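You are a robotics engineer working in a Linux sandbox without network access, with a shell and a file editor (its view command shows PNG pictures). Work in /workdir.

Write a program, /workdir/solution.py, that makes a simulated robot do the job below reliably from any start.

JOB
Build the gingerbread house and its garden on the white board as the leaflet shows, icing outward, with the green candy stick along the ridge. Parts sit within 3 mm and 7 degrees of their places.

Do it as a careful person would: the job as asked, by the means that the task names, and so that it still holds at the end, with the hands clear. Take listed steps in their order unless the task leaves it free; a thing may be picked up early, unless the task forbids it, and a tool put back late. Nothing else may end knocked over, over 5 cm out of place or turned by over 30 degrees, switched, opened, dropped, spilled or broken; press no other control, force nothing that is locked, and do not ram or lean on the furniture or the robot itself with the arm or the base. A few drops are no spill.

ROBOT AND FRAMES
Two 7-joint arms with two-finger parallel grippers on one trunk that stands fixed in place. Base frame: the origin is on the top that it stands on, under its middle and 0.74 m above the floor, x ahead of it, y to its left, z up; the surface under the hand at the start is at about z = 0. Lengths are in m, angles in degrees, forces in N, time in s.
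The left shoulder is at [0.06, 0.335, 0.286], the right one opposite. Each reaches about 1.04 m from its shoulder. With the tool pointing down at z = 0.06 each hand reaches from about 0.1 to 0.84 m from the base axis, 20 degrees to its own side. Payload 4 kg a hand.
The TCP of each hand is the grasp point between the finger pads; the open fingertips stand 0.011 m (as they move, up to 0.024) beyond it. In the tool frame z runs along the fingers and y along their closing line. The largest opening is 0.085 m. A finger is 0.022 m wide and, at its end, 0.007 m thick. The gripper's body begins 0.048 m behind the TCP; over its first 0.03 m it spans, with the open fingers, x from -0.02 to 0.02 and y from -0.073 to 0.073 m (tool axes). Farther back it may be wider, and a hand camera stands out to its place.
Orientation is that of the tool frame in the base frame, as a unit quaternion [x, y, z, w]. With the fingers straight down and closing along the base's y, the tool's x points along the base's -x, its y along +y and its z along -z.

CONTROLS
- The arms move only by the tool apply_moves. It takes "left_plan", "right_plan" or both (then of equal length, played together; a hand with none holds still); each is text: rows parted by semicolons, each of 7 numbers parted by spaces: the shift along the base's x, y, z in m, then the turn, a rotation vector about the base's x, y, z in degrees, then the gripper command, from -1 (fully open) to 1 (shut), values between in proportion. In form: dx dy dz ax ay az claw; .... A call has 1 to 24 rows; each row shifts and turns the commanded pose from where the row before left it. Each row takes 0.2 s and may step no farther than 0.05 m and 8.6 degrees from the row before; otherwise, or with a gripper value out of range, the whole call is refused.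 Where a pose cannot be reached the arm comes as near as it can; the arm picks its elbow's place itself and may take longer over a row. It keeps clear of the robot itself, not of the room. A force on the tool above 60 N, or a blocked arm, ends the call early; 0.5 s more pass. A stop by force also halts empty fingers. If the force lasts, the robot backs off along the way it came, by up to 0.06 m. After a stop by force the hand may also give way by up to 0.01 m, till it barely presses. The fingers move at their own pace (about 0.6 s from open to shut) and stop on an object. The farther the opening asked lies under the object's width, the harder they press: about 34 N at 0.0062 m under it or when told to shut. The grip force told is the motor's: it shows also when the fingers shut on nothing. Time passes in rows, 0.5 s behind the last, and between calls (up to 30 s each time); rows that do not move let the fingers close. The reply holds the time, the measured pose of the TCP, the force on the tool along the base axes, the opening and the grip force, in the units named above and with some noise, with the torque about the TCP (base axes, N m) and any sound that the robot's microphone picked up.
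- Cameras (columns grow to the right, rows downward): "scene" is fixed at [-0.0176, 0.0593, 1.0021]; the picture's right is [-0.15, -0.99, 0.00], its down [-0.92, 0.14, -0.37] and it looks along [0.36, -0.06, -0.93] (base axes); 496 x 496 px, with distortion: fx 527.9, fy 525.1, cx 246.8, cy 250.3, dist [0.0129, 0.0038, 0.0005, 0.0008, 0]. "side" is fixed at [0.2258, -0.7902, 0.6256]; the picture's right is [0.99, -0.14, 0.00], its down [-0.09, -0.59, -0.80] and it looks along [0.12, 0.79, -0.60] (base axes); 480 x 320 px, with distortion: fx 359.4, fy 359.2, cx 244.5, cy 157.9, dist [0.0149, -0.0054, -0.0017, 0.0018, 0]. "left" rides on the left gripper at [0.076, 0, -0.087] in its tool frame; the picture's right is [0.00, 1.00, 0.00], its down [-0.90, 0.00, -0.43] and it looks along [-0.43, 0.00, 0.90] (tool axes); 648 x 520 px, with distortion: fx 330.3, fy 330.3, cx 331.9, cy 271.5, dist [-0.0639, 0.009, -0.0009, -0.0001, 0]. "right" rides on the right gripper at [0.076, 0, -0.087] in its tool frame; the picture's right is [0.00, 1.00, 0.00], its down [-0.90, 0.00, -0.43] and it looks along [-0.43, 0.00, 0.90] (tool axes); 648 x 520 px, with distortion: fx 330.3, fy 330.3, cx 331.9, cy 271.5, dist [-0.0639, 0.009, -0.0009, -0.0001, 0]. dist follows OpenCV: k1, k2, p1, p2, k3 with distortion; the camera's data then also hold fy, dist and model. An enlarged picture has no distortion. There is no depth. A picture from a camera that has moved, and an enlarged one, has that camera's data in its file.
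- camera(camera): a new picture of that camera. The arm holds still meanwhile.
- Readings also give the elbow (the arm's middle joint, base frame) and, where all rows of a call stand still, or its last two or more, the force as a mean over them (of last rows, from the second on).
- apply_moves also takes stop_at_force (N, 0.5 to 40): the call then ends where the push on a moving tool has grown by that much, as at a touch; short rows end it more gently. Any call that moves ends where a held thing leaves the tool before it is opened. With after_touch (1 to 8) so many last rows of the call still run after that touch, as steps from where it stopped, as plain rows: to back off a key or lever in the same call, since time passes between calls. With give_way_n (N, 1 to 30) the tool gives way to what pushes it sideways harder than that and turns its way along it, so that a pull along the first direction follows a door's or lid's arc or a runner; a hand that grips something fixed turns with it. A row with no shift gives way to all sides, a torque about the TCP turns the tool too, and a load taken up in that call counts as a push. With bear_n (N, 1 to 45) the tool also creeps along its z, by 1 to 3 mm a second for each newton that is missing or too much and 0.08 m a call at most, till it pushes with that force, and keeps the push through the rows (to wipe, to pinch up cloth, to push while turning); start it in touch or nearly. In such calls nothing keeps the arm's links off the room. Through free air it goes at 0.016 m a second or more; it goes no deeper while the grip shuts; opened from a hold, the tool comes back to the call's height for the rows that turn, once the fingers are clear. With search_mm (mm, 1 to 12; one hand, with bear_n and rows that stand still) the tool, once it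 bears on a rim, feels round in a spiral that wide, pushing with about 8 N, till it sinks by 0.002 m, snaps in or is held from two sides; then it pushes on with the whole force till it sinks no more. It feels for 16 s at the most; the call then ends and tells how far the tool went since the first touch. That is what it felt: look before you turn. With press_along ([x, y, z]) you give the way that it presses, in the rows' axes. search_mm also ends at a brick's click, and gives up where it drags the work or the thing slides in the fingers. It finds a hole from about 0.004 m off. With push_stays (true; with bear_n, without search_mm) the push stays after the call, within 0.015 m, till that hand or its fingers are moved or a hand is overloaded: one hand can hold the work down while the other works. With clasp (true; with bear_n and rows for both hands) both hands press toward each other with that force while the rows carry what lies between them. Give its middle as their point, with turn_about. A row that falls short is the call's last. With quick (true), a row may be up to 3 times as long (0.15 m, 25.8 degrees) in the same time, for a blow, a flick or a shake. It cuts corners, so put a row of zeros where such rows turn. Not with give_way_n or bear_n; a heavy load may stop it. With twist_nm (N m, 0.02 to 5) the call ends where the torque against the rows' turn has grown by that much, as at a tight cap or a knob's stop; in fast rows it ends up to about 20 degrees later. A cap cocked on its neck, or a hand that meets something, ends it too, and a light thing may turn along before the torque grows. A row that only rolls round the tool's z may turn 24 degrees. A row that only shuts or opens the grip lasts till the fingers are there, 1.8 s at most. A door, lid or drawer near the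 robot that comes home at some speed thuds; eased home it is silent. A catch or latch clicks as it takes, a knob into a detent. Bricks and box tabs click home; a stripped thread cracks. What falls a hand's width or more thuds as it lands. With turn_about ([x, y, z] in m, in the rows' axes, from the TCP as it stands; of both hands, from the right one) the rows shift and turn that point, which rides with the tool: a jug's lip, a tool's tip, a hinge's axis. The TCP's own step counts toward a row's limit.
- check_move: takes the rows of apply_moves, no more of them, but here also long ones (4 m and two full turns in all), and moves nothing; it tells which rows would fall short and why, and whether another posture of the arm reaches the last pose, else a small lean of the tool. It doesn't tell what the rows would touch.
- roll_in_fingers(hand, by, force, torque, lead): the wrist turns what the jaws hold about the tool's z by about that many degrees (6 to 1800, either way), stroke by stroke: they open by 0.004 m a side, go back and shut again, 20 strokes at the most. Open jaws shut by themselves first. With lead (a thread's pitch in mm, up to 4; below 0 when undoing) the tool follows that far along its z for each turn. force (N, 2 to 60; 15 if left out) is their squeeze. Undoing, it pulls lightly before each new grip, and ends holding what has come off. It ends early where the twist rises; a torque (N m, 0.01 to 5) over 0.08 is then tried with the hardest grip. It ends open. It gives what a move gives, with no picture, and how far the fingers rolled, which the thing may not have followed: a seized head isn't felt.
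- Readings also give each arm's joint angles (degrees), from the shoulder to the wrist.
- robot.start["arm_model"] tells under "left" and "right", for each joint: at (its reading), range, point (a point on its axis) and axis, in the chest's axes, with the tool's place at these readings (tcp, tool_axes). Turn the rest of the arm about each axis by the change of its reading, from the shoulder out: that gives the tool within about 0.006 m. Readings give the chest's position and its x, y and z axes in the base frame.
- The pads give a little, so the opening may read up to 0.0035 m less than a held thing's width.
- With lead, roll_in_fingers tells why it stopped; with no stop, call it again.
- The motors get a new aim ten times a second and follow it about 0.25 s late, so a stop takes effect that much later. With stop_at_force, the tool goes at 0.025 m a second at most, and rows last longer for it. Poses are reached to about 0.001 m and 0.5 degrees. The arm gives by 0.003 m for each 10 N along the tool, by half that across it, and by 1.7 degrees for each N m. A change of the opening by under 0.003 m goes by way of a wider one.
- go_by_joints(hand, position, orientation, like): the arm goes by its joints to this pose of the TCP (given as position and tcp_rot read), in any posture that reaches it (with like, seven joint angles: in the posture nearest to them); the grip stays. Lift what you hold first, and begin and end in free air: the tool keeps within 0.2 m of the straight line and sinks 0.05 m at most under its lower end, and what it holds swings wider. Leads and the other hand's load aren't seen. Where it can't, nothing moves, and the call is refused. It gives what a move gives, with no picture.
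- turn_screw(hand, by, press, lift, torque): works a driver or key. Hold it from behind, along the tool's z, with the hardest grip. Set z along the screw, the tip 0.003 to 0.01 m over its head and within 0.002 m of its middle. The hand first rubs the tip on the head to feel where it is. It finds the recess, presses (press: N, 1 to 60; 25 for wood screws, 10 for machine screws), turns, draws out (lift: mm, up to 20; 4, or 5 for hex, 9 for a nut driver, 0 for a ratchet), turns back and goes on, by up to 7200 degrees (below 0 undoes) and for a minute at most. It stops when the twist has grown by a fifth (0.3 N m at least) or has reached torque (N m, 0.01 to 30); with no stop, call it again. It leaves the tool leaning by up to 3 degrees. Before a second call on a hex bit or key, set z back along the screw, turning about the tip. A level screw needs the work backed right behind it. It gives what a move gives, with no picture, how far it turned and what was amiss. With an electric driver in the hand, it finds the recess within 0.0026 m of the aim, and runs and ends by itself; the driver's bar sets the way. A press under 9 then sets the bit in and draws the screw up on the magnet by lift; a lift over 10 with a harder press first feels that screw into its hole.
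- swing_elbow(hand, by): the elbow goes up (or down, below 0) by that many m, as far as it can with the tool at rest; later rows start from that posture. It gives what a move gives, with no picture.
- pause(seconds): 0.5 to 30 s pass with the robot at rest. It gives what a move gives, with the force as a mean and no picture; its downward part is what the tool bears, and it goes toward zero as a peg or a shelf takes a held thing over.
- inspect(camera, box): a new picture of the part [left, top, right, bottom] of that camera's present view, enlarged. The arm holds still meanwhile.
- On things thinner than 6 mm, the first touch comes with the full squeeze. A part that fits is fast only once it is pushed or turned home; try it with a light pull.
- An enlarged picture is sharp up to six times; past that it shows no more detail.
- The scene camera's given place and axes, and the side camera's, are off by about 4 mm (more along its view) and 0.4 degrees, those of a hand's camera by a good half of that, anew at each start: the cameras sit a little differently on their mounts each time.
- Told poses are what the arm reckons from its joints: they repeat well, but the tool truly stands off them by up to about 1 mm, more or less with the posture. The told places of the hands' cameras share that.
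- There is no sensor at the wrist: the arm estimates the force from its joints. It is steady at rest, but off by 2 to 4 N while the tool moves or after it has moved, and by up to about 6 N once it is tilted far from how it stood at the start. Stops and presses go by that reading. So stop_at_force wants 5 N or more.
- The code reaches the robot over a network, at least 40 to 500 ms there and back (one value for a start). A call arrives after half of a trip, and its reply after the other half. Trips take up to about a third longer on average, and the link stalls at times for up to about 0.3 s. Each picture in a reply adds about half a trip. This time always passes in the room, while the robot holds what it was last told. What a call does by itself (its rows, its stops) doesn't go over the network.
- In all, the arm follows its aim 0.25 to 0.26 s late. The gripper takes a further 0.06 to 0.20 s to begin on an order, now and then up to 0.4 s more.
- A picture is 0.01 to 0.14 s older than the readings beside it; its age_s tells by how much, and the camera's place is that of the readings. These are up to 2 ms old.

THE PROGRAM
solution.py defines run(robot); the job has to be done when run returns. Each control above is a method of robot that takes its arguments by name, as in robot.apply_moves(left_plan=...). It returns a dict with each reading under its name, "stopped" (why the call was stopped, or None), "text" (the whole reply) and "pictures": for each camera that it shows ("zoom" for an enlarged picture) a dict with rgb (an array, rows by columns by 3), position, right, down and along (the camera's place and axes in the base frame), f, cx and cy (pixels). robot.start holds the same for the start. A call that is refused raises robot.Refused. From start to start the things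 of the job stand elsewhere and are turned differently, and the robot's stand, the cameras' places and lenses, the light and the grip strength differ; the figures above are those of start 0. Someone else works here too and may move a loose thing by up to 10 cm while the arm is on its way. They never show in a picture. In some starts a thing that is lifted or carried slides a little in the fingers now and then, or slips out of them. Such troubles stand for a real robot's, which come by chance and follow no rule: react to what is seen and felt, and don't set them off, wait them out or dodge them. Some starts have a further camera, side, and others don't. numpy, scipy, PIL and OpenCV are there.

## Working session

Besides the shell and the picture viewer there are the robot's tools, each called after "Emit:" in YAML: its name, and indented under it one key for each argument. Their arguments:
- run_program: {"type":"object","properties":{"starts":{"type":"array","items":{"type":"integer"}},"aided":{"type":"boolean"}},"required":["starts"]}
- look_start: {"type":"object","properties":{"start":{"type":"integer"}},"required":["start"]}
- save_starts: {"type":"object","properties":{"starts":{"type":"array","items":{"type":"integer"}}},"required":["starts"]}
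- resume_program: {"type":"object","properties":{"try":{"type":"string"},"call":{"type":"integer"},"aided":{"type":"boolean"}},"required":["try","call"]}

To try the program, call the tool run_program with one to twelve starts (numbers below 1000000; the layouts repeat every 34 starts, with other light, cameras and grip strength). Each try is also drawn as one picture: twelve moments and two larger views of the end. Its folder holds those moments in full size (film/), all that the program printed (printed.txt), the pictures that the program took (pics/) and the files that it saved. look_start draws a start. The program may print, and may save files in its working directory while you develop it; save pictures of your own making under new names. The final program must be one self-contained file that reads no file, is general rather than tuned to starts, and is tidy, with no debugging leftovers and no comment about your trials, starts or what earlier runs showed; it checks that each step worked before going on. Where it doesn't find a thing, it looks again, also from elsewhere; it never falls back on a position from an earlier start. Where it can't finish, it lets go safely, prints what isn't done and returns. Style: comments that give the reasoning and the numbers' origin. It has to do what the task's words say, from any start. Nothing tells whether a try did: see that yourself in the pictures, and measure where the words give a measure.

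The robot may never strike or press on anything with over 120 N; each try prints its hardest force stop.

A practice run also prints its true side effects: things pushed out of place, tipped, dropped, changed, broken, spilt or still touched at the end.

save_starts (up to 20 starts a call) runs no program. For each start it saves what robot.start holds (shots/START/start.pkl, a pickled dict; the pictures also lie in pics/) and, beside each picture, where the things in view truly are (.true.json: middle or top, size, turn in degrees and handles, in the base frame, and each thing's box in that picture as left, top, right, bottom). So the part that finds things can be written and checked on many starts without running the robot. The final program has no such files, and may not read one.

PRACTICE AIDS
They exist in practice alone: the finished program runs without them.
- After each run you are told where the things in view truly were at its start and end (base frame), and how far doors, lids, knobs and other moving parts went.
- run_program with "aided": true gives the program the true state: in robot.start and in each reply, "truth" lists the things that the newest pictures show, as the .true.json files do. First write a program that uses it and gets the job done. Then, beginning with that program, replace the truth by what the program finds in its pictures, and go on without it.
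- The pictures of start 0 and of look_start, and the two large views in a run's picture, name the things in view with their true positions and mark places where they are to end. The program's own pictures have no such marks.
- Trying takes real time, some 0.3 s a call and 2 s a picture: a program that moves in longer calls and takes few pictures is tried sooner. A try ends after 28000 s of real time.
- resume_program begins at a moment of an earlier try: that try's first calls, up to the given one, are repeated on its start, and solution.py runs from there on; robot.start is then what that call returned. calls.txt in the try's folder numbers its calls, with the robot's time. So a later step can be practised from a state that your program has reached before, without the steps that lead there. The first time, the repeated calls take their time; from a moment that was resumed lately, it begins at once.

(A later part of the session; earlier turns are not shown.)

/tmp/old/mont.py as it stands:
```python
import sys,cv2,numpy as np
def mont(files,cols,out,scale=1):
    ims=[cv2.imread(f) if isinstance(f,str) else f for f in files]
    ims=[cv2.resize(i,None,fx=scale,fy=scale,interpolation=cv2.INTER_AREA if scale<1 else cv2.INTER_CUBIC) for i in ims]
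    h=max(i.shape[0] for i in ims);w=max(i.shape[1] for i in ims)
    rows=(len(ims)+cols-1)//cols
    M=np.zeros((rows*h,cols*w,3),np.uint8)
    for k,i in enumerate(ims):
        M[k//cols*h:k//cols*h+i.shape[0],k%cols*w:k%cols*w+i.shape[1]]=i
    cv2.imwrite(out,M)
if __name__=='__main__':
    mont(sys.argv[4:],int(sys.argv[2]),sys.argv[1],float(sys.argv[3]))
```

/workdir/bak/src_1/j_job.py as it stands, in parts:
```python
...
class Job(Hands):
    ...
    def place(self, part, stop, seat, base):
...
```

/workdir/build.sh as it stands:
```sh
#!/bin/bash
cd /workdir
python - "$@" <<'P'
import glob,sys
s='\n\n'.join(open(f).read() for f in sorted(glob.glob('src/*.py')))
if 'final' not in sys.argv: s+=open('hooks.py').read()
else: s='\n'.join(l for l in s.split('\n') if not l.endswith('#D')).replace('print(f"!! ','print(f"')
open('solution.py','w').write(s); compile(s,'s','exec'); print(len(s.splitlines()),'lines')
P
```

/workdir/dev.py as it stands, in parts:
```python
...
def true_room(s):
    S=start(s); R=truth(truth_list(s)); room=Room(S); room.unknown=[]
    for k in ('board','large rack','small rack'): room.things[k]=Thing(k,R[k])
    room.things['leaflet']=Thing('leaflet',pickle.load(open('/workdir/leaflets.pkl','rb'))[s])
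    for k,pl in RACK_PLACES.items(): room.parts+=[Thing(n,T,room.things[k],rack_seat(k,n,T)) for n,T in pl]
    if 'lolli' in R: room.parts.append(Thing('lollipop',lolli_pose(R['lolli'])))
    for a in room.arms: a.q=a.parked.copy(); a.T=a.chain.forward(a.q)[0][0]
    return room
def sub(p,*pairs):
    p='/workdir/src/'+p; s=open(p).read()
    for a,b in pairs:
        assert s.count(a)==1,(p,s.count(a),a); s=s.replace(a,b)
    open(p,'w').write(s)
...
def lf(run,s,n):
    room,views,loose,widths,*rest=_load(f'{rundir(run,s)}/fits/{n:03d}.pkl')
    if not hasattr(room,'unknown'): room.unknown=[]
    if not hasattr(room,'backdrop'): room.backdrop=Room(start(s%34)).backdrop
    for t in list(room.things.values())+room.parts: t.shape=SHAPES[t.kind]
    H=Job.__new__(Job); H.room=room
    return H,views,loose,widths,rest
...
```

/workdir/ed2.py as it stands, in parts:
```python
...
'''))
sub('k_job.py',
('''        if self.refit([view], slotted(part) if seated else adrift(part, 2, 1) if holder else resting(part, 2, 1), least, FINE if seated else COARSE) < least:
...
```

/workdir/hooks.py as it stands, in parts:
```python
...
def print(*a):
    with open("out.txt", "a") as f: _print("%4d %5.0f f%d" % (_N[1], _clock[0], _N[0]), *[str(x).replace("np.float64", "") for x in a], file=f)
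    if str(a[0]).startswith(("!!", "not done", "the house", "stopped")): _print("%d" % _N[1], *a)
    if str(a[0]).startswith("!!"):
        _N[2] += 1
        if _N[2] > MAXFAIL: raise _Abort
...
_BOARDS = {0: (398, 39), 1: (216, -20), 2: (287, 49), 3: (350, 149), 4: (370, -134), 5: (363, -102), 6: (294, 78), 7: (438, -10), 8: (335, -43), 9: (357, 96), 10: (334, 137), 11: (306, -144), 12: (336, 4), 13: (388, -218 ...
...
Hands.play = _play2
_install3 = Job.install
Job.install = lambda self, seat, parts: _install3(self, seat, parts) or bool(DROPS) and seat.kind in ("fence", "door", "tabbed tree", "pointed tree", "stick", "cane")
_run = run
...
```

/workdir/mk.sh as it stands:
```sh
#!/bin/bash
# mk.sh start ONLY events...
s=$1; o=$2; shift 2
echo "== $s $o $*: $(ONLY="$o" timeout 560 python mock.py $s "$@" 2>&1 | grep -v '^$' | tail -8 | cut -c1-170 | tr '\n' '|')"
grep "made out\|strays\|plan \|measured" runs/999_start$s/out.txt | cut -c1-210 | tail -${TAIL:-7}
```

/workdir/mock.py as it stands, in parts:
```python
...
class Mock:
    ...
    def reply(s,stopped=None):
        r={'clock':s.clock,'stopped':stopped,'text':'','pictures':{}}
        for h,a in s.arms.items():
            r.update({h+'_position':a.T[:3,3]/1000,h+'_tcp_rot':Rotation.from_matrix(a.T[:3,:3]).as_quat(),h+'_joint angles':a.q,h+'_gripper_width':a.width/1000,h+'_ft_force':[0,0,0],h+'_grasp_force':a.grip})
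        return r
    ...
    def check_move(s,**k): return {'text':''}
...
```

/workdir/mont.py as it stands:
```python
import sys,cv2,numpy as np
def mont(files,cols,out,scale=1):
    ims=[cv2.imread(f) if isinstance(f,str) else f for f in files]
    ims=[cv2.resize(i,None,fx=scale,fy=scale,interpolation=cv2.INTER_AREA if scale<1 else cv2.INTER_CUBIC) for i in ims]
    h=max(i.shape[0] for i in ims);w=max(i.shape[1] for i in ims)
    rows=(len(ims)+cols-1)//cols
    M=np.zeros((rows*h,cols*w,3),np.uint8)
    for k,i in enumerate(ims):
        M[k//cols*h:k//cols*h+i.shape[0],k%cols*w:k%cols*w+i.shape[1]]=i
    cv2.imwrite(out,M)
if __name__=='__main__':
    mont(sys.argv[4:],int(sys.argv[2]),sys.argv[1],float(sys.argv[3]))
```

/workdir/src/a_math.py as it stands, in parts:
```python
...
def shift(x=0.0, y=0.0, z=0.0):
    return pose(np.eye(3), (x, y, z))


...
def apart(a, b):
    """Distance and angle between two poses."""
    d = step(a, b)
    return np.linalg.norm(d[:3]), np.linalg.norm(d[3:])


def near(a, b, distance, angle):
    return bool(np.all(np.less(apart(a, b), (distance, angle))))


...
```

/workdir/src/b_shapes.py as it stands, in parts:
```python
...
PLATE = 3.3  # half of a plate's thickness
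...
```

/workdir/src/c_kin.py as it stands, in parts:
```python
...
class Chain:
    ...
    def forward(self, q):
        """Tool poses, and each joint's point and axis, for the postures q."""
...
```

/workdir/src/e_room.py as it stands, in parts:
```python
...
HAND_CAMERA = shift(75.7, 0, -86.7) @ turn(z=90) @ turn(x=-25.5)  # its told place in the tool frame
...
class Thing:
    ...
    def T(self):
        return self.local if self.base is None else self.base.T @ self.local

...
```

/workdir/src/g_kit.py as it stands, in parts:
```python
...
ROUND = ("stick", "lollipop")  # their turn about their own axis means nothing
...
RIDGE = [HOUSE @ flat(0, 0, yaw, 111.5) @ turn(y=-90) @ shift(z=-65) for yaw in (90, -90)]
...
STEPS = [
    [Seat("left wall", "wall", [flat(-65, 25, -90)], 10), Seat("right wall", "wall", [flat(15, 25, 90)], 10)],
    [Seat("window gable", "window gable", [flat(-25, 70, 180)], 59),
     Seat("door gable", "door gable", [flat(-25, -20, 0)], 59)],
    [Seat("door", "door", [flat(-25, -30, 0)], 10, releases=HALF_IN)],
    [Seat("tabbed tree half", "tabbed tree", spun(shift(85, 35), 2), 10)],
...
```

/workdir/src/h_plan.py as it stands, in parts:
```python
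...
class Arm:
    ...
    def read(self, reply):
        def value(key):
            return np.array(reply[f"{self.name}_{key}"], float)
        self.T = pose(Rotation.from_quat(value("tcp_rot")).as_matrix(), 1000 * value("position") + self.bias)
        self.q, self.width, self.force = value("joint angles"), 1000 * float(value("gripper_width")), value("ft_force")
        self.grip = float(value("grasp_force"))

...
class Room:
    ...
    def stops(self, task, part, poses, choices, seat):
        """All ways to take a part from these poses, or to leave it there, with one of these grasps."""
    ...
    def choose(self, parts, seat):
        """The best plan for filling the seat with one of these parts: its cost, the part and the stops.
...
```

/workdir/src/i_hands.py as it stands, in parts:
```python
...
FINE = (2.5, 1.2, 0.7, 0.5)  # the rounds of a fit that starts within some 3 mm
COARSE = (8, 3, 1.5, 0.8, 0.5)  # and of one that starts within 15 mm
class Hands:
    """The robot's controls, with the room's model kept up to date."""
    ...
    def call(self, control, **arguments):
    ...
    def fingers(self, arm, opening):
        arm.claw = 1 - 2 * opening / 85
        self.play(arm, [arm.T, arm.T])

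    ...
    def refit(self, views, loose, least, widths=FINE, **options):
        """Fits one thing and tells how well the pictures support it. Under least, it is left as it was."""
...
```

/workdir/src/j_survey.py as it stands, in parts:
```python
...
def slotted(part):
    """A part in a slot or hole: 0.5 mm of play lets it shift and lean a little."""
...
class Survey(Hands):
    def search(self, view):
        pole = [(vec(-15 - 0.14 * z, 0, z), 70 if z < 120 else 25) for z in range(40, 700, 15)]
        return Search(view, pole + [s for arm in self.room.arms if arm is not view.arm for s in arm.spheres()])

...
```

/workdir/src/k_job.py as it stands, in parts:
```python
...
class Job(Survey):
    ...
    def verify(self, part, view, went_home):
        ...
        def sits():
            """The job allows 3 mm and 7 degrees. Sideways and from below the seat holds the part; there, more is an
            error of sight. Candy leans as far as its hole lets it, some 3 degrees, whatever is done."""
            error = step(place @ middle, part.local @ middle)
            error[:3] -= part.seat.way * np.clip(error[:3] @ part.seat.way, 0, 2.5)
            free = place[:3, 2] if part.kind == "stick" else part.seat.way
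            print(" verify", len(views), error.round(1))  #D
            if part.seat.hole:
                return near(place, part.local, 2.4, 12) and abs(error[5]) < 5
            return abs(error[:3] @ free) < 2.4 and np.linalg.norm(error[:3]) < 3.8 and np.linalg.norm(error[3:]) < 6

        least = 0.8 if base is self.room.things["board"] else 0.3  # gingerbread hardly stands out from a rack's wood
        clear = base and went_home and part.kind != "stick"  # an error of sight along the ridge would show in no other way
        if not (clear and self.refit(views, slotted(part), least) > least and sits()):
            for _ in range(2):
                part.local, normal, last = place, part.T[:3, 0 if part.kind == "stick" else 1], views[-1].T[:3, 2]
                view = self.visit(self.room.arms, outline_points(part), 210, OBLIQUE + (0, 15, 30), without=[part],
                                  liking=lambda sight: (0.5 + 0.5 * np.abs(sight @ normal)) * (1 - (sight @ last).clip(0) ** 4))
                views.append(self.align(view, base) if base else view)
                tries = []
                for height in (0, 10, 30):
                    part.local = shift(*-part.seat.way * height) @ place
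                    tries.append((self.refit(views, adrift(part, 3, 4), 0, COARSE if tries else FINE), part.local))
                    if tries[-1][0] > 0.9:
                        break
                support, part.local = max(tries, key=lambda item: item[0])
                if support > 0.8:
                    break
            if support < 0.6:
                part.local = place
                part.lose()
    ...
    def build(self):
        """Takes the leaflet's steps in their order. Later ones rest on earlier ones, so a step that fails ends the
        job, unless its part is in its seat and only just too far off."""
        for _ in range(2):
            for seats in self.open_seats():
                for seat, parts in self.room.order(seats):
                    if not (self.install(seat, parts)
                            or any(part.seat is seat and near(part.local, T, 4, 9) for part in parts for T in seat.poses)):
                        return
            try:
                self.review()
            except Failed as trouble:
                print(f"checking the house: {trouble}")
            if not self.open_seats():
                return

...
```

```bash
cd /workdir; export OMP_NUM_THREADS=1; cat > t109.py <<'E'
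from dev import *
from t6 import desc,virtual
for s in map(int,sys.argv[1:]):
    room=true_room(s); board=room.things['board']
    for step_ in STEPS[:6]:
        for seat in step_:
            p=[p for p in room.parts if p.kind==seat.kind and not p.done][0]
            p.local=seat.poses[0]; p.base=board; p.seat=seat; p.done=True
    for a in room.arms: a.q=a.parked; a.T=a.chain.forward(a.q)[0][0]
    seat=STEPS[6][0]; p=[p for p in room.parts if p.kind=='stick'][0]
    def show():
        try: c,part,stops=room.choose([p],seat)
        except Failed: return 'NOWAY'
        e=stops[-1]; return f"{c:.1f} n{len(stops)} {e.arm.name} g{e.grasp.cost:.1f} {e.grasp.T[0,2]:.2f} cam {(e.T@e.grasp.T@HAND_CAMERA)[2,3]:.0f}"
    a=show(); p.local=seat.poses[0]@shift(-0.2,0,3); p.base=board; p.seat=seat
    print(s,a,' | retake',show(),flush=True)
E
(python t109.py $(seq 0 16) > o1.txt & python t109.py $(seq 17 33) > o2.txt; wait); cat o1.txt o2.txt
```

```text
0 1.4 n2 right g0.1 -0.71 cam 271  | retake 7.8 n2 left g5.4 -0.94 cam 269
1 1.4 n2 right g0.1 -0.71 cam 271  | retake 6.0 n2 left g3.7 -0.71 cam 273
2 1.7 n2 left g0.1 -0.71 cam 271  | retake 6.0 n2 left g3.7 -0.71 cam 273
3 1.6 n2 left g0.1 -0.71 cam 271  | retake 6.2 n2 left g3.7 -0.71 cam 273
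4 1.5 n2 right g0.1 -0.82 cam 272  | retake 6.2 n2 left g3.7 -0.71 cam 273
5 1.7 n2 left g0.1 -0.71 cam 271  | retake 6.2 n2 left g3.7 -0.71 cam 273
6 1.3 n2 right g0.1 -0.82 cam 272  | retake 7.9 n2 right g5.4 -0.94 cam 217
7 1.5 n2 left g0.1 -0.71 cam 271  | retake 5.9 n2 right g3.7 -0.71 cam 273
8 1.7 n2 left g0.1 -0.82 cam 272  | retake 7.9 n2 right g5.4 -0.94 cam 269
9 1.4 n2 right g0.1 -0.71 cam 271  | retake 6.2 n2 right g3.7 -0.71 cam 273
10 1.5 n2 left g0.1 -0.71 cam 271  | retake 5.9 n2 left g3.7 -0.71 cam 273
11 1.5 n2 right g0.1 -0.82 cam 272  | retake 7.5 n2 right g3.7 -0.71 cam 273
12 1.6 n2 left g0.1 -0.82 cam 272  | retake 7.2 n2 left g3.7 -0.71 cam 273
13 1.2 n2 right g0.1 -0.71 cam 271  | retake 6.1 n2 left g3.7 -0.71 cam 273
14 1.6 n2 left g0.1 -0.71 cam 271  | retake 6.2 n2 left g3.7 -0.71 cam 273
15 1.7 n2 left g0.1 -0.71 cam 271  | retake 6.4 n2 left g3.7 -0.71 cam 273
16 1.7 n2 right g0.1 -0.71 cam 271  | retake 6.6 n2 right g3.7 -0.71 cam 273
17 1.7 n2 right g0.1 -0.82 cam 272  | retake 7.9 n2 left g5.4 -0.94 cam 269
18 1.4 n2 right g0.1 -0.71 cam 271  | retake 6.3 n2 right g3.7 -0.71 cam 273
19 1.7 n2 left g0.1 -0.71 cam 271  | retake 6.2 n2 left g3.7 -0.71 cam 273
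20 1.2 n2 right g0.1 -0.71 cam 271  | retake 5.9 n2 left g3.7 -0.71 cam 273
21 1.4 n2 right g0.1 -0.82 cam 272  | retake 6.0 n2 left g3.7 -0.71 cam 273
22 1.4 n2 right g0.1 -0.71 cam 271  | retake 6.3 n2 right g3.7 -0.71 cam 273
23 1.3 n2 right g0.1 -0.82 cam 272  | retake 6.4 n2 left g3.7 -0.71 cam 273
24 2.1 n2 right g0.1 -0.82 cam 272  | retake 7.9 n2 left g5.4 -0.94 cam 269
25 2.4 n2 left g0.5 -0.94 cam 213  | retake 8.0 n2 left g5.4 -0.94 cam 217
26 1.6 n2 right g0.1 -0.71 cam 271  | retake 6.3 n2 right g3.7 -0.71 cam 273
27 1.4 n2 right g0.1 -0.71 cam 271  | retake 6.3 n2 right g3.7 -0.71 cam 273
28 1.4 n2 right g0.1 -0.82 cam 272  | retake 7.0 n2 left g3.7 -0.71 cam 273
29 1.8 n2 right g0.1 -0.82 cam 272  | retake 7.8 n2 right g5.4 -0.94 cam 269
30 1.7 n2 left g0.1 -0.82 cam 272  | retake 7.9 n2 left g5.4 -0.94 cam 269
31 1.6 n2 left g0.1 -0.71 cam 271  | retake 6.6 n2 left g3.7 -0.71 cam 273
32 1.5 n2 right g0.1 -0.71 cam 271  | retake 6.1 n2 left g3.7 -0.71 cam 273
33 1.6 n2 right g0.1 -0.82 cam 272  | retake 7.8 n2 left g5.4 -0.94 cam 269
```

```bash
cd /workdir; export OMP_NUM_THREADS=1; python - <<'E'
s=open('hooks.py').read()
s=s.replace('''_install3 = Job.install
''','''FAULTS = {14: ["stick"], 17: ["stick", "wall"], 19: ["stick"], 20: ["stick", "roof"], 21: ["stick"], 26: ["stick", "fence"], 27: ["door gable"], 28: ["tabbed tree"], 30: ["pointed tree"], 32: ["window gable"]}
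_faults, _leave, _grip = [], Job.leave, Hands.grip
def _fault(self, kind):
    if not _faults:
        xy = self.room.things["board"].T[:2, 3]
        _faults.append(list(FAULTS.get(min(_BOARDS, key=lambda k: np.linalg.norm(xy - _BOARDS[k])), [])))
    if kind in _faults[0]:
        _faults[0].remove(kind); print("FORCED FAULT", kind); return True
def _leave2(self, part, stop):
    if part.kind == "stick" and stop.seat.base == "board" and _fault(self, "stick"):
        stop.release = shift(y=3.8) @ stop.release
    return _leave(self, part, stop)
def _grip2(self, arm, part, grasp):
    if grasp.width == 2 * PLATE and _fault(self, part.kind):
        opening = arm.width; self.fingers(arm, 4.8); self.call("pause", seconds=1); print(" forced", arm.width, arm.grip); self.fingers(arm, opening)
    return _grip(self, arm, part, grasp)
Job.leave, Hands.grip = _leave2, _grip2
_install3 = Job.install
''')
open('hooks.py','w').write(s)
E
./build.sh; (./mk.sh 14 "stick" > o1.txt &  ./mk.sh 26 "fence" > o2.txt; wait); cat o1.txt o2.txt; grep -h "verify\|FORCED" runs/999_start14/out.txt | tail
```

```text
2809 lines
== 14 stick : 152 the house and its garden are built|mock 14 clock 218 bad []|
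  30    63 f11 plan candy stick 0.9 [('leave', 'left', 'candy stick')] 11 [-0.71  0.   -0.71] [ 3.  0. 81.]
  54   101 f22 plan candy stick 0.4 [('leave', 'left', 'candy stick')] 11 [-0.82  0.   -0.57] [ 2.  0. 79.]
  76   126 f30 plan candy stick 0.4 [('leave', 'left', 'candy stick')] 11 [-0.82  0.   -0.57] [ 2.  0. 79.]
  98   150 f40 plan candy stick 0.4 [('leave', 'left', 'candy stick')] 11 [-0.82  0.   -0.57] [ 2.  0. 79.]
 120   174 f48 plan candy stick 0.4 [('leave', 'left', 'candy stick')] 11 [-0.82  0.   -0.57] [ 2.  0. 79.]
== 26 fence : CRASH ^^^^^^^^^|  File "solution.py", line 1655, in call|    reply = getattr(self.robot, control)(**arguments)|  File "solution.py", line 2739, in f|    r = getattr(robot, name)(**k); _clock[0] = r.get("clock", _clock[0])|        ~~~~~~~^^^^^^^^^^^^^|AttributeError: 'Mock' object has no attribute 'pause'|mock 26 clock 82 bad [('left fence', np.float64(299.6), [array([220.4, -70.4,  14. ]), array([225.2, -24.5,  14. ])]), ('right fence', np.float64(191.8), [array([220.4, -|
  30    67 f11 plan right fence 2.0 [('leave', 'right', 'right fence')] 6.6 [ 0.71  0.   -0.71] [-7.  0. 19.]
  39    82 f14 FORCED FAULT stick
  54   101 f22  verify 2 [-0.3 -0.4  0.   6.2 -4.8 -0.5]
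  76   126 f30  verify 2 [-0.1  4.6 -0.9 -3.9 -4.7  0.1]
  98   150 f40  verify 2 [-0.1  0.4  0.   0.  -6.1  0. ]
 120   174 f48  verify 2 [-0.1  0.5  0.  -0.1 -6.1 -0. ]
 142   198 f56  verify 2 [-0.1  0.5  0.   0.2 -5.7 -0. ]
```

```bash
cd /workdir; export OMP_NUM_THREADS=1; sed -n 12,120p mock.py | cut -c1-260; awk '$1>=30 && $1<=78' runs/999_start14/out.txt | cut -c1-150
```

```text
SURF={k:surface(s) for k,s in D.SHAPES.items() if k not in D.REST_HEIGHT}
class Mock:
    class Refused(Exception): pass
    def __init__(s,n,events):
        s.start=D.start(n); s.w=D.true_room(n); s.events=events; s.clock=0; s.grips=0; s.rng=np.random.default_rng(n+int(os.environ.get('SEED',0))); s.timer=None
        for a in s.w.arms: a.read(s.start); a.grip=0
        s.arms={a.name:a for a in s.w.arms}; s.warned=set()
    def reply(s,stopped=None):
        r={'clock':s.clock,'stopped':stopped,'text':'','pictures':{}}
        for h,a in s.arms.items():
            r.update({h+'_position':a.T[:3,3]/1000,h+'_tcp_rot':Rotation.from_matrix(a.T[:3,:3]).as_quat(),h+'_joint angles':a.q,h+'_gripper_width':a.width/1000,h+'_ft_force':[0,0,0],h+'_grasp_force':a.grip})
        return r
    def claw(s,a,c):
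        w=85*(1-c)/2
        if a.load:
            if w>a.width:
                p=a.load; a.load=None; a.grip=0; a.width=w
                if p.base is a:
                    p.put(p.T)
                    for b in s.w.things.values():
                        if b.kind!='leaflet' and (np.abs(apply(inv(b.T)@p.T,p.shape.middle)[:2])<b.shape.corners.max(0)[:2]).all(): p.put(p.T,b)
                    for seat in D.SEATS.values():
                        if seat.kind==p.kind=='stick' and p.base is s.w.things['board'] and p.T[2,3]>100: p.local=shift(z=-4.5)@p.local
                        elif seat.kind==p.kind and p.base is s.w.things['board'] and D.near(p.local,seat.releases[-1]@seat.poses[0],3,3): p.local=seat.poses[0]
            return
        if w<a.width-.01:
            tip=D.finger_tip(w)
            for p in s.w.parts:
                x=apply(inv(a.T)@p.T,SURF[p.kind]); x=x[(abs(x[:,0])<11)&(x[:,2]<tip)&(x[:,2]>tip-37)&(abs(x[:,1])<a.width/2+.5)]
                if len(x) and np.ptp(x[:,1])>w:
                    a.load=p; a.width=np.ptp(x[:,1]); a.grip=7; p.put(a.T@shift(y=-(x[:,1].max()+x[:,1].min())/2)@inv(a.T)@p.T,a); s.grips+=1; s.timer=14; return
        a.width=w
    def event(s,a):
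        p=a.load
        for e in s.events:
            k,n=e.split(':')[:2]
            if n=='c':
                if p.kind!='cane' or hasattr(p,'tw'): continue
                p.tw=1
            elif int(n)!=s.grips: continue
            if k=='slide': p.put(shift(z=-7)@p.T,a)
            if k=='twist':
                t=float((e.split(':')+['14'])[2]); p.local=p.local@shift(11)@turn(z=t)@shift(-11); a.width-=t*t/200
            if k=='move':
                b=s.w.things[(e.split(':')+['board'])[2].replace('_',' ')]; b.local=shift(-50,20)@b.local@turn(z=12)
            if k=='drop':
                a.load=None; a.grip=0; a.width=85*(1-a.c)/2; c=apply(p.T,p.shape.middle); fixed=D.Solids(s.w.furniture(p)[1:]); own=D.Solids(p.boxes(np.eye(4)))
                mode=(e.split(':')+['table'])[2]; slabs=[t for t in s.w.things.values() if t.kind!='leaflet']; others=D.Solids([b for t in s.w.known() if t is not p and t not in slabs for b in t.boxes()]+D.POST)
                for j in range(9999):
                    T=flat(*(c[:2]+s.rng.normal(0,30+j/20,2)),s.rng.uniform(0,360))@(D.LYING[p.kind][s.rng.integers(len(D.LYING[p.kind]))] if p.kind in D.LYING else shift(z=3.3)@turn(x=s.rng.choice([90,-90]))@shift(*-p.shape.middle))
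                    m=apply(T,p.shape.middle)
                    if mode=='table' and own.gaps(T@own.T,fixed)[0]>8 and T[0,3]>130 and T[0,3]<520: break
                    if mode!='table':
                        b=next((b for b in slabs if (np.abs(apply(inv(b.T),m)[:2])<b.shape.corners.max(0)[:2]+(-5 if mode=='top' else 15)).all()),None)
                        if not b: continue
                        T=shift(z=b.T[2,3])@T
                        if mode=='lean':
                            T=shift(*m[:2],m[2]+b.T[2,3]*.55)@turn(*s.rng.normal(0,20,2))@shift(*-m[:2],-m[2]-b.T[2,3])@T
                            if not 0<own.gaps(T@own.T,fixed)[0]<1.5 or not 0<apply(T,p.shape.corners)[:,2].min()<1.5: continue
                        if own.gaps(T@own.T,others)[0]>8: break
                p.put(T); print('mock: dropped',p.kind,T[:3,3].round(),T[2,:3].round(1)); return 'lost'
    def apply_moves(s,**k):
        plans={h:np.array([r.split() for r in k[h+'_plan'].split(';')],float) for h in s.arms if h+'_plan' in k}
        for h,rows in plans.items():
            if len(rows)>24 or np.linalg.norm(rows[:,:3],axis=1).max()>.05 or np.linalg.norm(rows[:,3:6],axis=1).max()>8.6: raise s.Refused('row')
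            a=s.arms[h]; qs=[]
            for r in rows:
                a.T=D.moved(a.T,r[:6]*(1000,1000,1000,1,1,1)); q,ok=a.chain.refine(a.q[None],a.T[None],5); a.q=q[0]; a.c=r[6]; s.claw(a,r[6]); s.clock+=.2; qs.append(a.q)
                if a.load and s.timer is not None and r[:3].any():
                    s.timer-=1
                    if s.timer==0 and s.event(a): return s.reply('the held thing left')
            g=a.gaps(np.array(qs),D.Solids(s.w.furniture(*[p for p in s.w.parts if p is a.load or np.linalg.norm(apply(p.T,p.shape.middle)-a.T[:3,3])<p.shape.radius+25])),a.width).min()
            if g<-1.5: print('mock: collision',h,round(g,1),'at',round(s.clock))
        s.clock+=.7; return s.reply()
    def check_move(s,**k): return {'text':''}
    def picture(s,name,box=None):
        p=dict(s.start['pictures'][name]); p['dist']=None; size=vec(*p['rgb'].shape[1::-1])
        if name in s.arms:
            T=s.arms[name].T@D.HAND_CAMERA; p.update(position=T[:3,3]/1000,right=T[:3,0],down=T[:3,1],along=T[:3,2])
        if box:
            z=size[0]/(box[2]-box[0]); p.update(f=p['f']*z,cx=(p['cx']-box[0])*z,cy=(p['cy']-box[1])*z)
        q=dict(p,rgb=np.zeros((int(2*size[1]),int(2*size[0]),3),np.uint8),f=2*p['f'],cx=2*p['cx']+.5,cy=2*p['cy']+.5); v=D.View(q,name); E=inv(v.T)
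        bodies=[(t.shape,t.T) for t in s.w.known()]+[(s.w.backdrop,np.eye(4))]
        for a in s.w.arms: bodies+=[(D.finger_pads(a.width),a.T),(D.finger_bodies(a.width-.01),a.T)]
        for t in s.w.parts:
            if t.kind not in D.LYING:
                ice=D.Shape()
                for y in (-3.5,3.5)[:2 if 'tree' in t.kind or t.kind=='fence' else 1]:
                    for z in (12,22): ice.block((-10,y-.3,z+t.shape.middle[2]-17),(10,y+.3,z+t.shape.middle[2]-14),'white')
                bodies.append((ice.finish(),t.T))
        near,which,mat=D.render(v,[(sh,E@T) for sh,T in bodies])
        im=np.array([c[0] for c in D.COLOURS.values()],np.float32)[mat]
        gy,gx=np.gradient(near); n=np.dstack([gx*v.f,gy*v.f,near+1e-9]); im*=np.where(which<0,1,.85+.15*unit(n)@unit(vec(.5,.6,.6)))[...,None]
        for j,(sh,T) in enumerate(bodies):
            for m in sh.marks:
                k=np.zeros(which.shape,np.uint8); cv2.fillPoly(k,[np.round(np.clip(v.project(apply(T,m)),-9e3,9e3)*16).astype(np.int32)],1,shift=4); im[(k>0)&(which==j)]*=.4
        p['rgb']=np.clip(cv2.GaussianBlur(cv2.resize(im,None,fx=.5,fy=.5,interpolation=cv2.INTER_AREA),(0,0),.6)+s.rng.normal(0,1.5,p['rgb'].shape),0,255).astype(np.uint8); return p
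    def camera(s,camera): return {'pictures':{camera:s.picture(camera)},'text':''}
    def inspect(s,camera,box): return {'pictures':{'zoom':s.picture(camera,box)},'text':''}
if __name__=='__main__':
    n=int(sys.argv[1]); d=f'/workdir/runs/999_start{n}'; shutil.rmtree(d,ignore_errors=True); os.makedirs(d); os.chdir(d)
    R=Mock(n,sys.argv[2:]); M=types.ModuleType('solution'); exec(compile(open('/workdir/solution.py').read(),'solution.py','exec'),M.__dict__)
    if 'ONLY' in os.environ:
        keep=os.environ['ONLY'].split(','); M.STEPS[:]=[g for g in M.STEPS if any(k in s.name for s in g for k in keep)]
    M.run(R); B=R.w.things['board']; bad=[]
    for g in M.STEPS:
        for seat in g:
            e=min((D.apart(B.T@T@shift(*p.shape.middle),p.T@shift(*p.shape.middle))[0] for p in R.w.parts if p.kind==seat.kind for T in seat.poses))
            if e>2.5: bad.append((seat.name,round(e,1),[(inv(B.T)@p.T@shift(*p.shape.middle))[:3,3].round(1) for p in R.w.parts if p.kind==seat.kind]))
  30    63 f11 lollipop [ 272. -406.   13.] 0.3 [ 0.65 -0.74  0.16] [-0.1  0.1  0.1 -0.9  0.4  1.9] [  1.   250.79]
  30    63 f11 plan candy stick 0.9 [('leave', 'left', 'candy stick')] 11 [-0.71  0.   -0.71] [ 3.  0. 81.]
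  35    75 f12   refit small rack 1.0 593 [ 1.  -0.2 -1.4 -0.   0.2 -0.1]
  35    75 f13   refit small rack 1.0 597 [ 0. -0.  0. -0.  0.  0.]
  35    75 f14   refit stick 0.99 225 [-0.1 -0.   0.  -0.9 -1.7  0. ]
  37    79 f14  at [-0.  0. -0. -0.  0.  0.]
  38    80 f14  grip 11.0 5.0 10.9 7.0
  39    82 f14 FORCED FAULT stick
  43    89 f15   refit board 1.0 675 [ 0.2  0.7 -1.4 -0.   0.1  0. ]
  43    89 f16  held 0.89 196 0.7 0.5 False
  46    93 f16   line [0 0 0] [-0.  0.  0.]
  48    94 f16  in -1.0 [ 0. -0.  1.  0.  0.  0.]
  48    94 f17  held 0.88 197 0.7 0.5 False
  51    97 f18   refit board 1.0 913 [-0.2 -0.1 -0.2  0.2 -0.3  0.1]
  54   101 f19   refit board 1.0 1434 [ 0.3  0.3  0.3 -0.2  0.1 -0.2]
  54   101 f20   refit stick 0.86 526 [ 0.  -0.8  6.1  6.2 -4.8 -0.5]
  54   101 f21   refit stick 0.81 546 [-0.1 -1.  -4.1  0.9 -0.5  0.1]
  54   101 f22   refit stick 0.61 507 [ -0.1  -1.6 -10.1   5.7  -2.    0.2]
  54   101 f22  verify 2 [-0.3 -0.4  0.   6.2 -4.8 -0.5]
  54   101 f22 plan candy stick 0.4 [('leave', 'left', 'candy stick')] 11 [-0.82  0.   -0.57] [ 2.  0. 79.]
  58   106 f23   refit board 1.0 972 [-0.1  0.  -0.   0.  -0.1  0. ]
  58   106 f24   refit stick 0.78 292 [-0.2 -0.2 -0.  -0.  -0.   0.2]
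  60   110 f24  at [ 0.  0. -0.  0. -0. -0.]
  61   111 f24  grip 11.0 5.0 10.9 7.0
  65   114 f25   refit board 1.0 800 [ 0.4  0.  -0.1  0.   0.1 -0.1]
  65   114 f26  held 0.86 199 0.2 0.1 False
  68   118 f26   line [0 0 0] [0. 0. 0.]
  70   119 f26  in -1.0 [-0. -0.  1. -0. -0. -0.]
  70   119 f27  held 0.84 197 0.2 0.1 False
  73   122 f28   refit board 1.0 1093 [-0.3 -0.   0.3  0.  -0.   0.1]
  76   126 f29   refit board 1.0 1432 [ 0.1  0.3  0.4 -0.3  0.1 -0.2]
  76   126 f30   refit stick 0.92 575 [-0.   4.4 -7.8 -3.9 -4.7  0.1]
  76   126 f30  verify 2 [-0.1  4.6 -0.9 -3.9 -4.7  0.1]
  76   126 f30 plan candy stick 0.4 [('leave', 'left', 'candy stick')] 11 [-0.82  0.   -0.57] [ 2.  0. 79.]
```

```bash
cd /workdir; export OMP_NUM_THREADS=1; python - <<'E'
from dev import sub
sub('k_job.py',('''            free = place[:3, 2] if part.kind == "stick" else part.seat.way
''','''            error[3:] -= place[:3, 2] * (error[3:] @ place[:3, 2]) * (part.kind in ROUND)
            free = place[:3, 2] if part.kind == "stick" else part.seat.way
'''),('''                tries = []
                for height in (0, 10, 30):
                    part.local = shift(*-part.seat.way * height) @ place
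''','''                if part.kind == "stick":
                    self.refit(views, slotted(part), 0, COARSE)
                tries, start = [], part.local
                for height in (0, 10, 30):
                    part.local = shift(*-part.seat.way * height) @ start
'''),('near(part.local, T, 4, 9)','near(part.local, T, 4, 12)'))
s=open('mock.py').read()
s=s.replace("    def check_move(s,**k)","    def pause(s,seconds): s.clock+=seconds; return s.reply()\n    def check_move(s,**k)")
open('mock.py','w').write(s)
E
./build.sh; (./mk.sh 14 "stick,wall,gable,roof" > o1.txt &  ./mk.sh 26 "stick" > o2.txt; wait); cat o1.txt o2.txt; sed -n '/plan candy/,$p' runs/999_start14/out.txt | cut -c1-130
```

```text
2812 lines
== 14 stick,wall,gable,roof : mock: collision right -6.6 at 261|187 !! candy stick: no arm can take it to its place|191 !! candy stick: no arm can take it to its place|202 !! candy stick: no arm can take it to its place|208 !! candy stick: no arm can take it to its place|222 not done: candy stick|mock 14 clock 400 bad [('candy stick', np.float64(4.9), [array([-25.1,  28.8, 108.4])])]|
  30    63 f11 plan left wall 1.4 [('leave', 'right', 'left wall')] 6.6 [ 0.  0. -1.] [26.  0. 40.]
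  52   100 f20 plan right wall 1.5 [('leave', 'right', 'right wall')] 6.6 [-0.26  0.   -0.97] [24.  0. 40.]
  73   129 f29 plan window gable 0.6 [('leave', 'right', 'window gable')] 6.6 [ 0.  0. -1.] [ 0.  0. 76.]
  95   165 f37 plan door gable 0.5 [('leave', 'right', 'door gable')] 6.6 [ 0.  0. -1.] [ 0.  0. 76.]
 116   198 f45 plan left roof 0.9 [('leave', 'right', 'left roof')] 6.6 [-0.26  0.   -0.97] [-2.  0. 67.]
 137   228 f54 plan right roof 3.4 [('leave', 'right', 'right roof')] 6.6 [ 0.  0. -1.] [ 0.  0. 67.]
 159   262 f63 plan candy stick 1.5 [('leave', 'left', 'candy stick')] 11 [-0.71  0.   -0.71] [ 3.  0. 81.]
== 26 stick : 86 the house and its garden are built|mock 26 clock 151 bad []|
  30    67 f11 plan candy stick 1.1 [('leave', 'right', 'candy stick')] 11 [-0.82  0.   -0.57] [ 2.  0. 79.]
  53   101 f23 plan candy stick 0.4 [('leave', 'right', 'candy stick')] 11 [-0.82  0.   -0.57] [ 2.  0. 79.]
 159   262 f63 plan candy stick 1.5 [('leave', 'left', 'candy stick')] 11 [-0.71  0.   -0.71] [ 3.  0. 81.]
 168   286 f64   refit small rack 1.0 595 [ 1.  -0.2 -1.4 -0.   0.2 -0.1]
 168   286 f65   refit small rack 1.0 597 [ 0. -0.  0. -0.  0.  0.]
 168   286 f66   refit stick 1.0 227 [-0.1 -0.   0.  -0.9 -1.6  0. ]
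 170   290 f66  at [0. 0. 0. 0. 0. 0.]
 171   291 f66  grip 11.0 5.0 10.9 7.0
 172   293 f66 FORCED FAULT stick
 176   301 f67   refit board 1.0 484 [-0.8  0.4  0.   0.2  0.3  0.2]
 176   301 f68  held 0.97 195 1.0 0.5 False
 179   304 f68   line [0 0 0] [ 0.  0. -0.]
 181   306 f68  in -1.0 [-0. -0.  1.  0. -0.  0.]
 181   306 f69  held 1.0 213 1.0 0.3 False
 184   309 f70   refit board 1.0 581 [-0.3  0.1  0.1 -0.1 -0.   0. ]
 187   313 f71   refit board 1.0 710 [-0.1  0.1  0.3 -0.3  0.1 -0.4]
 187   313 f72   refit stick 0.96 548 [-0.2  3.8 -0.4  0.3  0.   0.1]
 187   313 f73   refit stick 1.0 541 [-0.   0.1  0.2  1.9  2.5  0. ]
 187   313 f73  verify 2 [-0.2  4.  -0.3  2.3  0.   0. ]
 187   313 f73 !! candy stick: no arm can take it to its place
 191   320 f73 over board 0.96 0.96 [1. 0.]
 191   320 f73 over large rack 1.0 1.0 [2. 1.]
 191   320 f73 over small rack 0.93 0.93 [2. 0.]
 191   320 f73 over leaflet 1.0 1.0 [1. 0.]
 191   320 f73 !! candy stick: no arm can take it to its place
 195   330 f74   refit board 1.0 1182 [ 1.2 -1.1  0.5 -0.4 -0.4 -0.3]
 195   330 f75 review [('wall', (1.0), 36), ('wall', (1.0), 43), ('door g', (1.0), 35), ('window', (0.0), 0), ('roof', (1.0), 328)
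 202   350 f76   refit board 1.0 812 [-0.5  0.4 -0.3  0.1  0.2  0.2]
 202   350 f77 review [('wall', (0.0), 0), ('wall', (0.0), 0), ('door g', (1.0), 8), ('window', (1.0), 21), ('roof', (0.9), 547), 
 202   350 f77 !! candy stick: no arm can take it to its place
 208   360 f77 over board 0.96 0.96 [1. 0.]
 208   360 f77 over large rack 1.0 1.0 [2. 1.]
 208   360 f77 over small rack 0.92 0.92 [2. 0.]
 208   360 f77 over leaflet 1.0 1.0 [0. 0.]
 208   360 f77 !! candy stick: no arm can take it to its place
 212   370 f78   refit board 1.0 1178 [ 0.5 -0.4  0.2 -0.1 -0.2 -0.2]
 212   370 f79 review [('wall', (1.0), 28), ('wall', (1.0), 43), ('door g', (1.0), 35), ('window', (0.0), 0), ('roof', (1.0), 324)
 219   390 f80   refit board 1.0 822 [-0.5  0.3 -0.2  0.1  0.2  0.3]
 219   390 f81 review [('wall', (0.0), 0), ('wall', (0.0), 0), ('door g', (1.0), 8), ('window', (1.0), 17), ('roof', (0.9), 568), 
 222   400 f81 not done: candy stick
 222   400 f81 real 47 cpu 48
```

```bash
cd /workdir; export OMP_NUM_THREADS=1; grep -n "def lf" -A12 dev.py; cat > t110.py <<'E'
from dev import *
import glob,re,dev
dev.print=lambda *a,**k:None
for f in sorted(glob.glob('runs/04[01]_*/out.txt'))[int(sys.argv[1])::2]:
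    run,s=int(f[5:8]),int(re.search(r'start(\d+)',f).group(1))
    L=open(f).read().splitlines()
    ns=[int(L[i-1].split()[2][1:]) for i,l in enumerate(L) if 'verify' in l and 'refit stick' in L[i-1]]
    if not ns: continue
    H,views,loose=lf(run,s,ns[-1])[:3]; part=loose[0][0]; place=min(RIDGE,key=lambda T:apart(T,part.local)[1]); r=[]
    import io,contextlib
    for along in (0,7,-7,14,-14):
        part.local=place@shift(z=along)
        with contextlib.redirect_stdout(io.StringIO()): sup=H.refit(views,slotted(part),0,(4,)+FINE)
        r.append('%.2f/%5.1f'%(sup,(inv(place)@part.local)[2,3]))
    sys.stdout.write(f'{run} {s} {len(views)} '+'  '.join(r)+'\n')
E
(python t110.py 0 > o1.txt 2>&1 & python t110.py 1 > o2.txt 2>&1; wait); cat o1.txt o2.txt
```

```text
71:def lf(run,s,n):
72-    room,views,loose,widths,*rest=_load(f'{rundir(run,s)}/fits/{n:03d}.pkl')
73-    if not hasattr(room,'unknown'): room.unknown=[]
74-    if not hasattr(room,'backdrop'): room.backdrop=Room(start(s%34)).backdrop
75-    for t in list(room.things.values())+room.parts: t.shape=SHAPES[t.kind]
76-    H=Job.__new__(Job); H.room=room
77-    return H,views,loose,widths,rest
78-def ls(run,s,n):
79-    H=Job.__new__(Job); H.room,H.scene,H.scene_error,_=_load(f'{rundir(run,s)}/state/{n:03d}.pkl'); return H
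80-_ls=ls
81-def ls(run,s,n):
82-    H=_ls(run,s,n); H.room.dead_ends=[]
83-    for a in H.room.arms:
40 377 1 1.00/ -1.6  1.00/ -0.1  0.98/ -3.2  1.00/  1.5  0.90/-12.0
40 386 1 1.00/  0.3  1.00/  0.5  0.85/-13.0  0.88/  9.0  0.81/-13.9
40 390 1 1.00/ -1.6  1.00/  0.0  1.00/ -3.3  1.00/  1.7  0.99/ -5.2
40 396 1 0.98/ -0.7  0.96/  8.4  0.98/ -1.0  0.86/ 13.0  0.84/ -9.7
40 403 1 0.99/ -0.5  0.99/ -0.3  0.99/ -0.7  0.81/ 17.3  0.79/-15.3
41 408 1 1.00/ -0.4  1.00/ -0.3  1.00/ -0.5  0.90/ 13.9  0.78/-11.2
41 410 1 1.00/ -1.1  1.00/  0.5  0.97/ -8.4  1.00/  2.0  0.97/-10.3
41 413 1 0.98/  0.3  0.98/  0.4  0.98/  0.2  0.83/  8.5  0.81/-13.1
41 416 1 0.96/ -0.5  0.89/ 11.5  0.98/ -5.9  0.86/ 16.3  0.98/ -7.1
41 418 1 0.99/  0.1  0.98/  0.3  1.00/ -0.2  0.89/ 13.7  0.83/-14.9
41 421 1 1.00/ -0.0  1.00/  0.2  1.00/ -0.1  0.90/ 12.4  0.79/-14.4
40 380 1 0.99/  0.4  0.99/  0.7  0.98/  0.1  0.82/ 18.8  0.79/-17.0
40 389 1 1.00/ -1.4  1.00/  0.1  1.00/ -8.5  1.00/  1.6  0.83/-12.1
40 392 1 1.00/  0.4  1.00/  0.5  1.00/  0.4  0.84/  7.2  0.85/-14.2
40 397 1 1.00/  0.3  1.00/  0.5  1.00/  0.2  0.86/ 10.3  0.79/-14.1
40 399 1 1.00/ -0.4  0.94/  6.9  1.00/ -3.7  0.90/ 15.2  1.00/ -4.2
40 405 1 1.00/ -0.3  1.00/  1.2  0.93/ -8.5  1.00/  2.8  0.85/-11.6
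41 409 1 1.00/ -0.9  1.00/  0.7  0.98/ -8.3  1.00/  2.3  0.98/-10.5
41 412 1 1.00/ -0.5  1.00/ -0.3  1.00/ -0.6  0.81/ 19.4  0.79/-15.0
41 415 1 1.00/ -0.4  1.00/  1.2  1.00/ -1.9  1.00/  2.8  0.87/-12.7
41 417 1 1.00/  0.3  1.00/  0.5  1.00/  0.1  0.96/  3.5  0.82/ -9.9
41 419 2 1.00/ -3.2  1.00/ -3.0  0.99/ -3.4  0.78/ 17.1  0.89/-11.8
41 432 1 0.98/ -1.1  0.85/ 12.3  0.98/ -6.9  0.83/ 16.0  0.97/ -8.0
```

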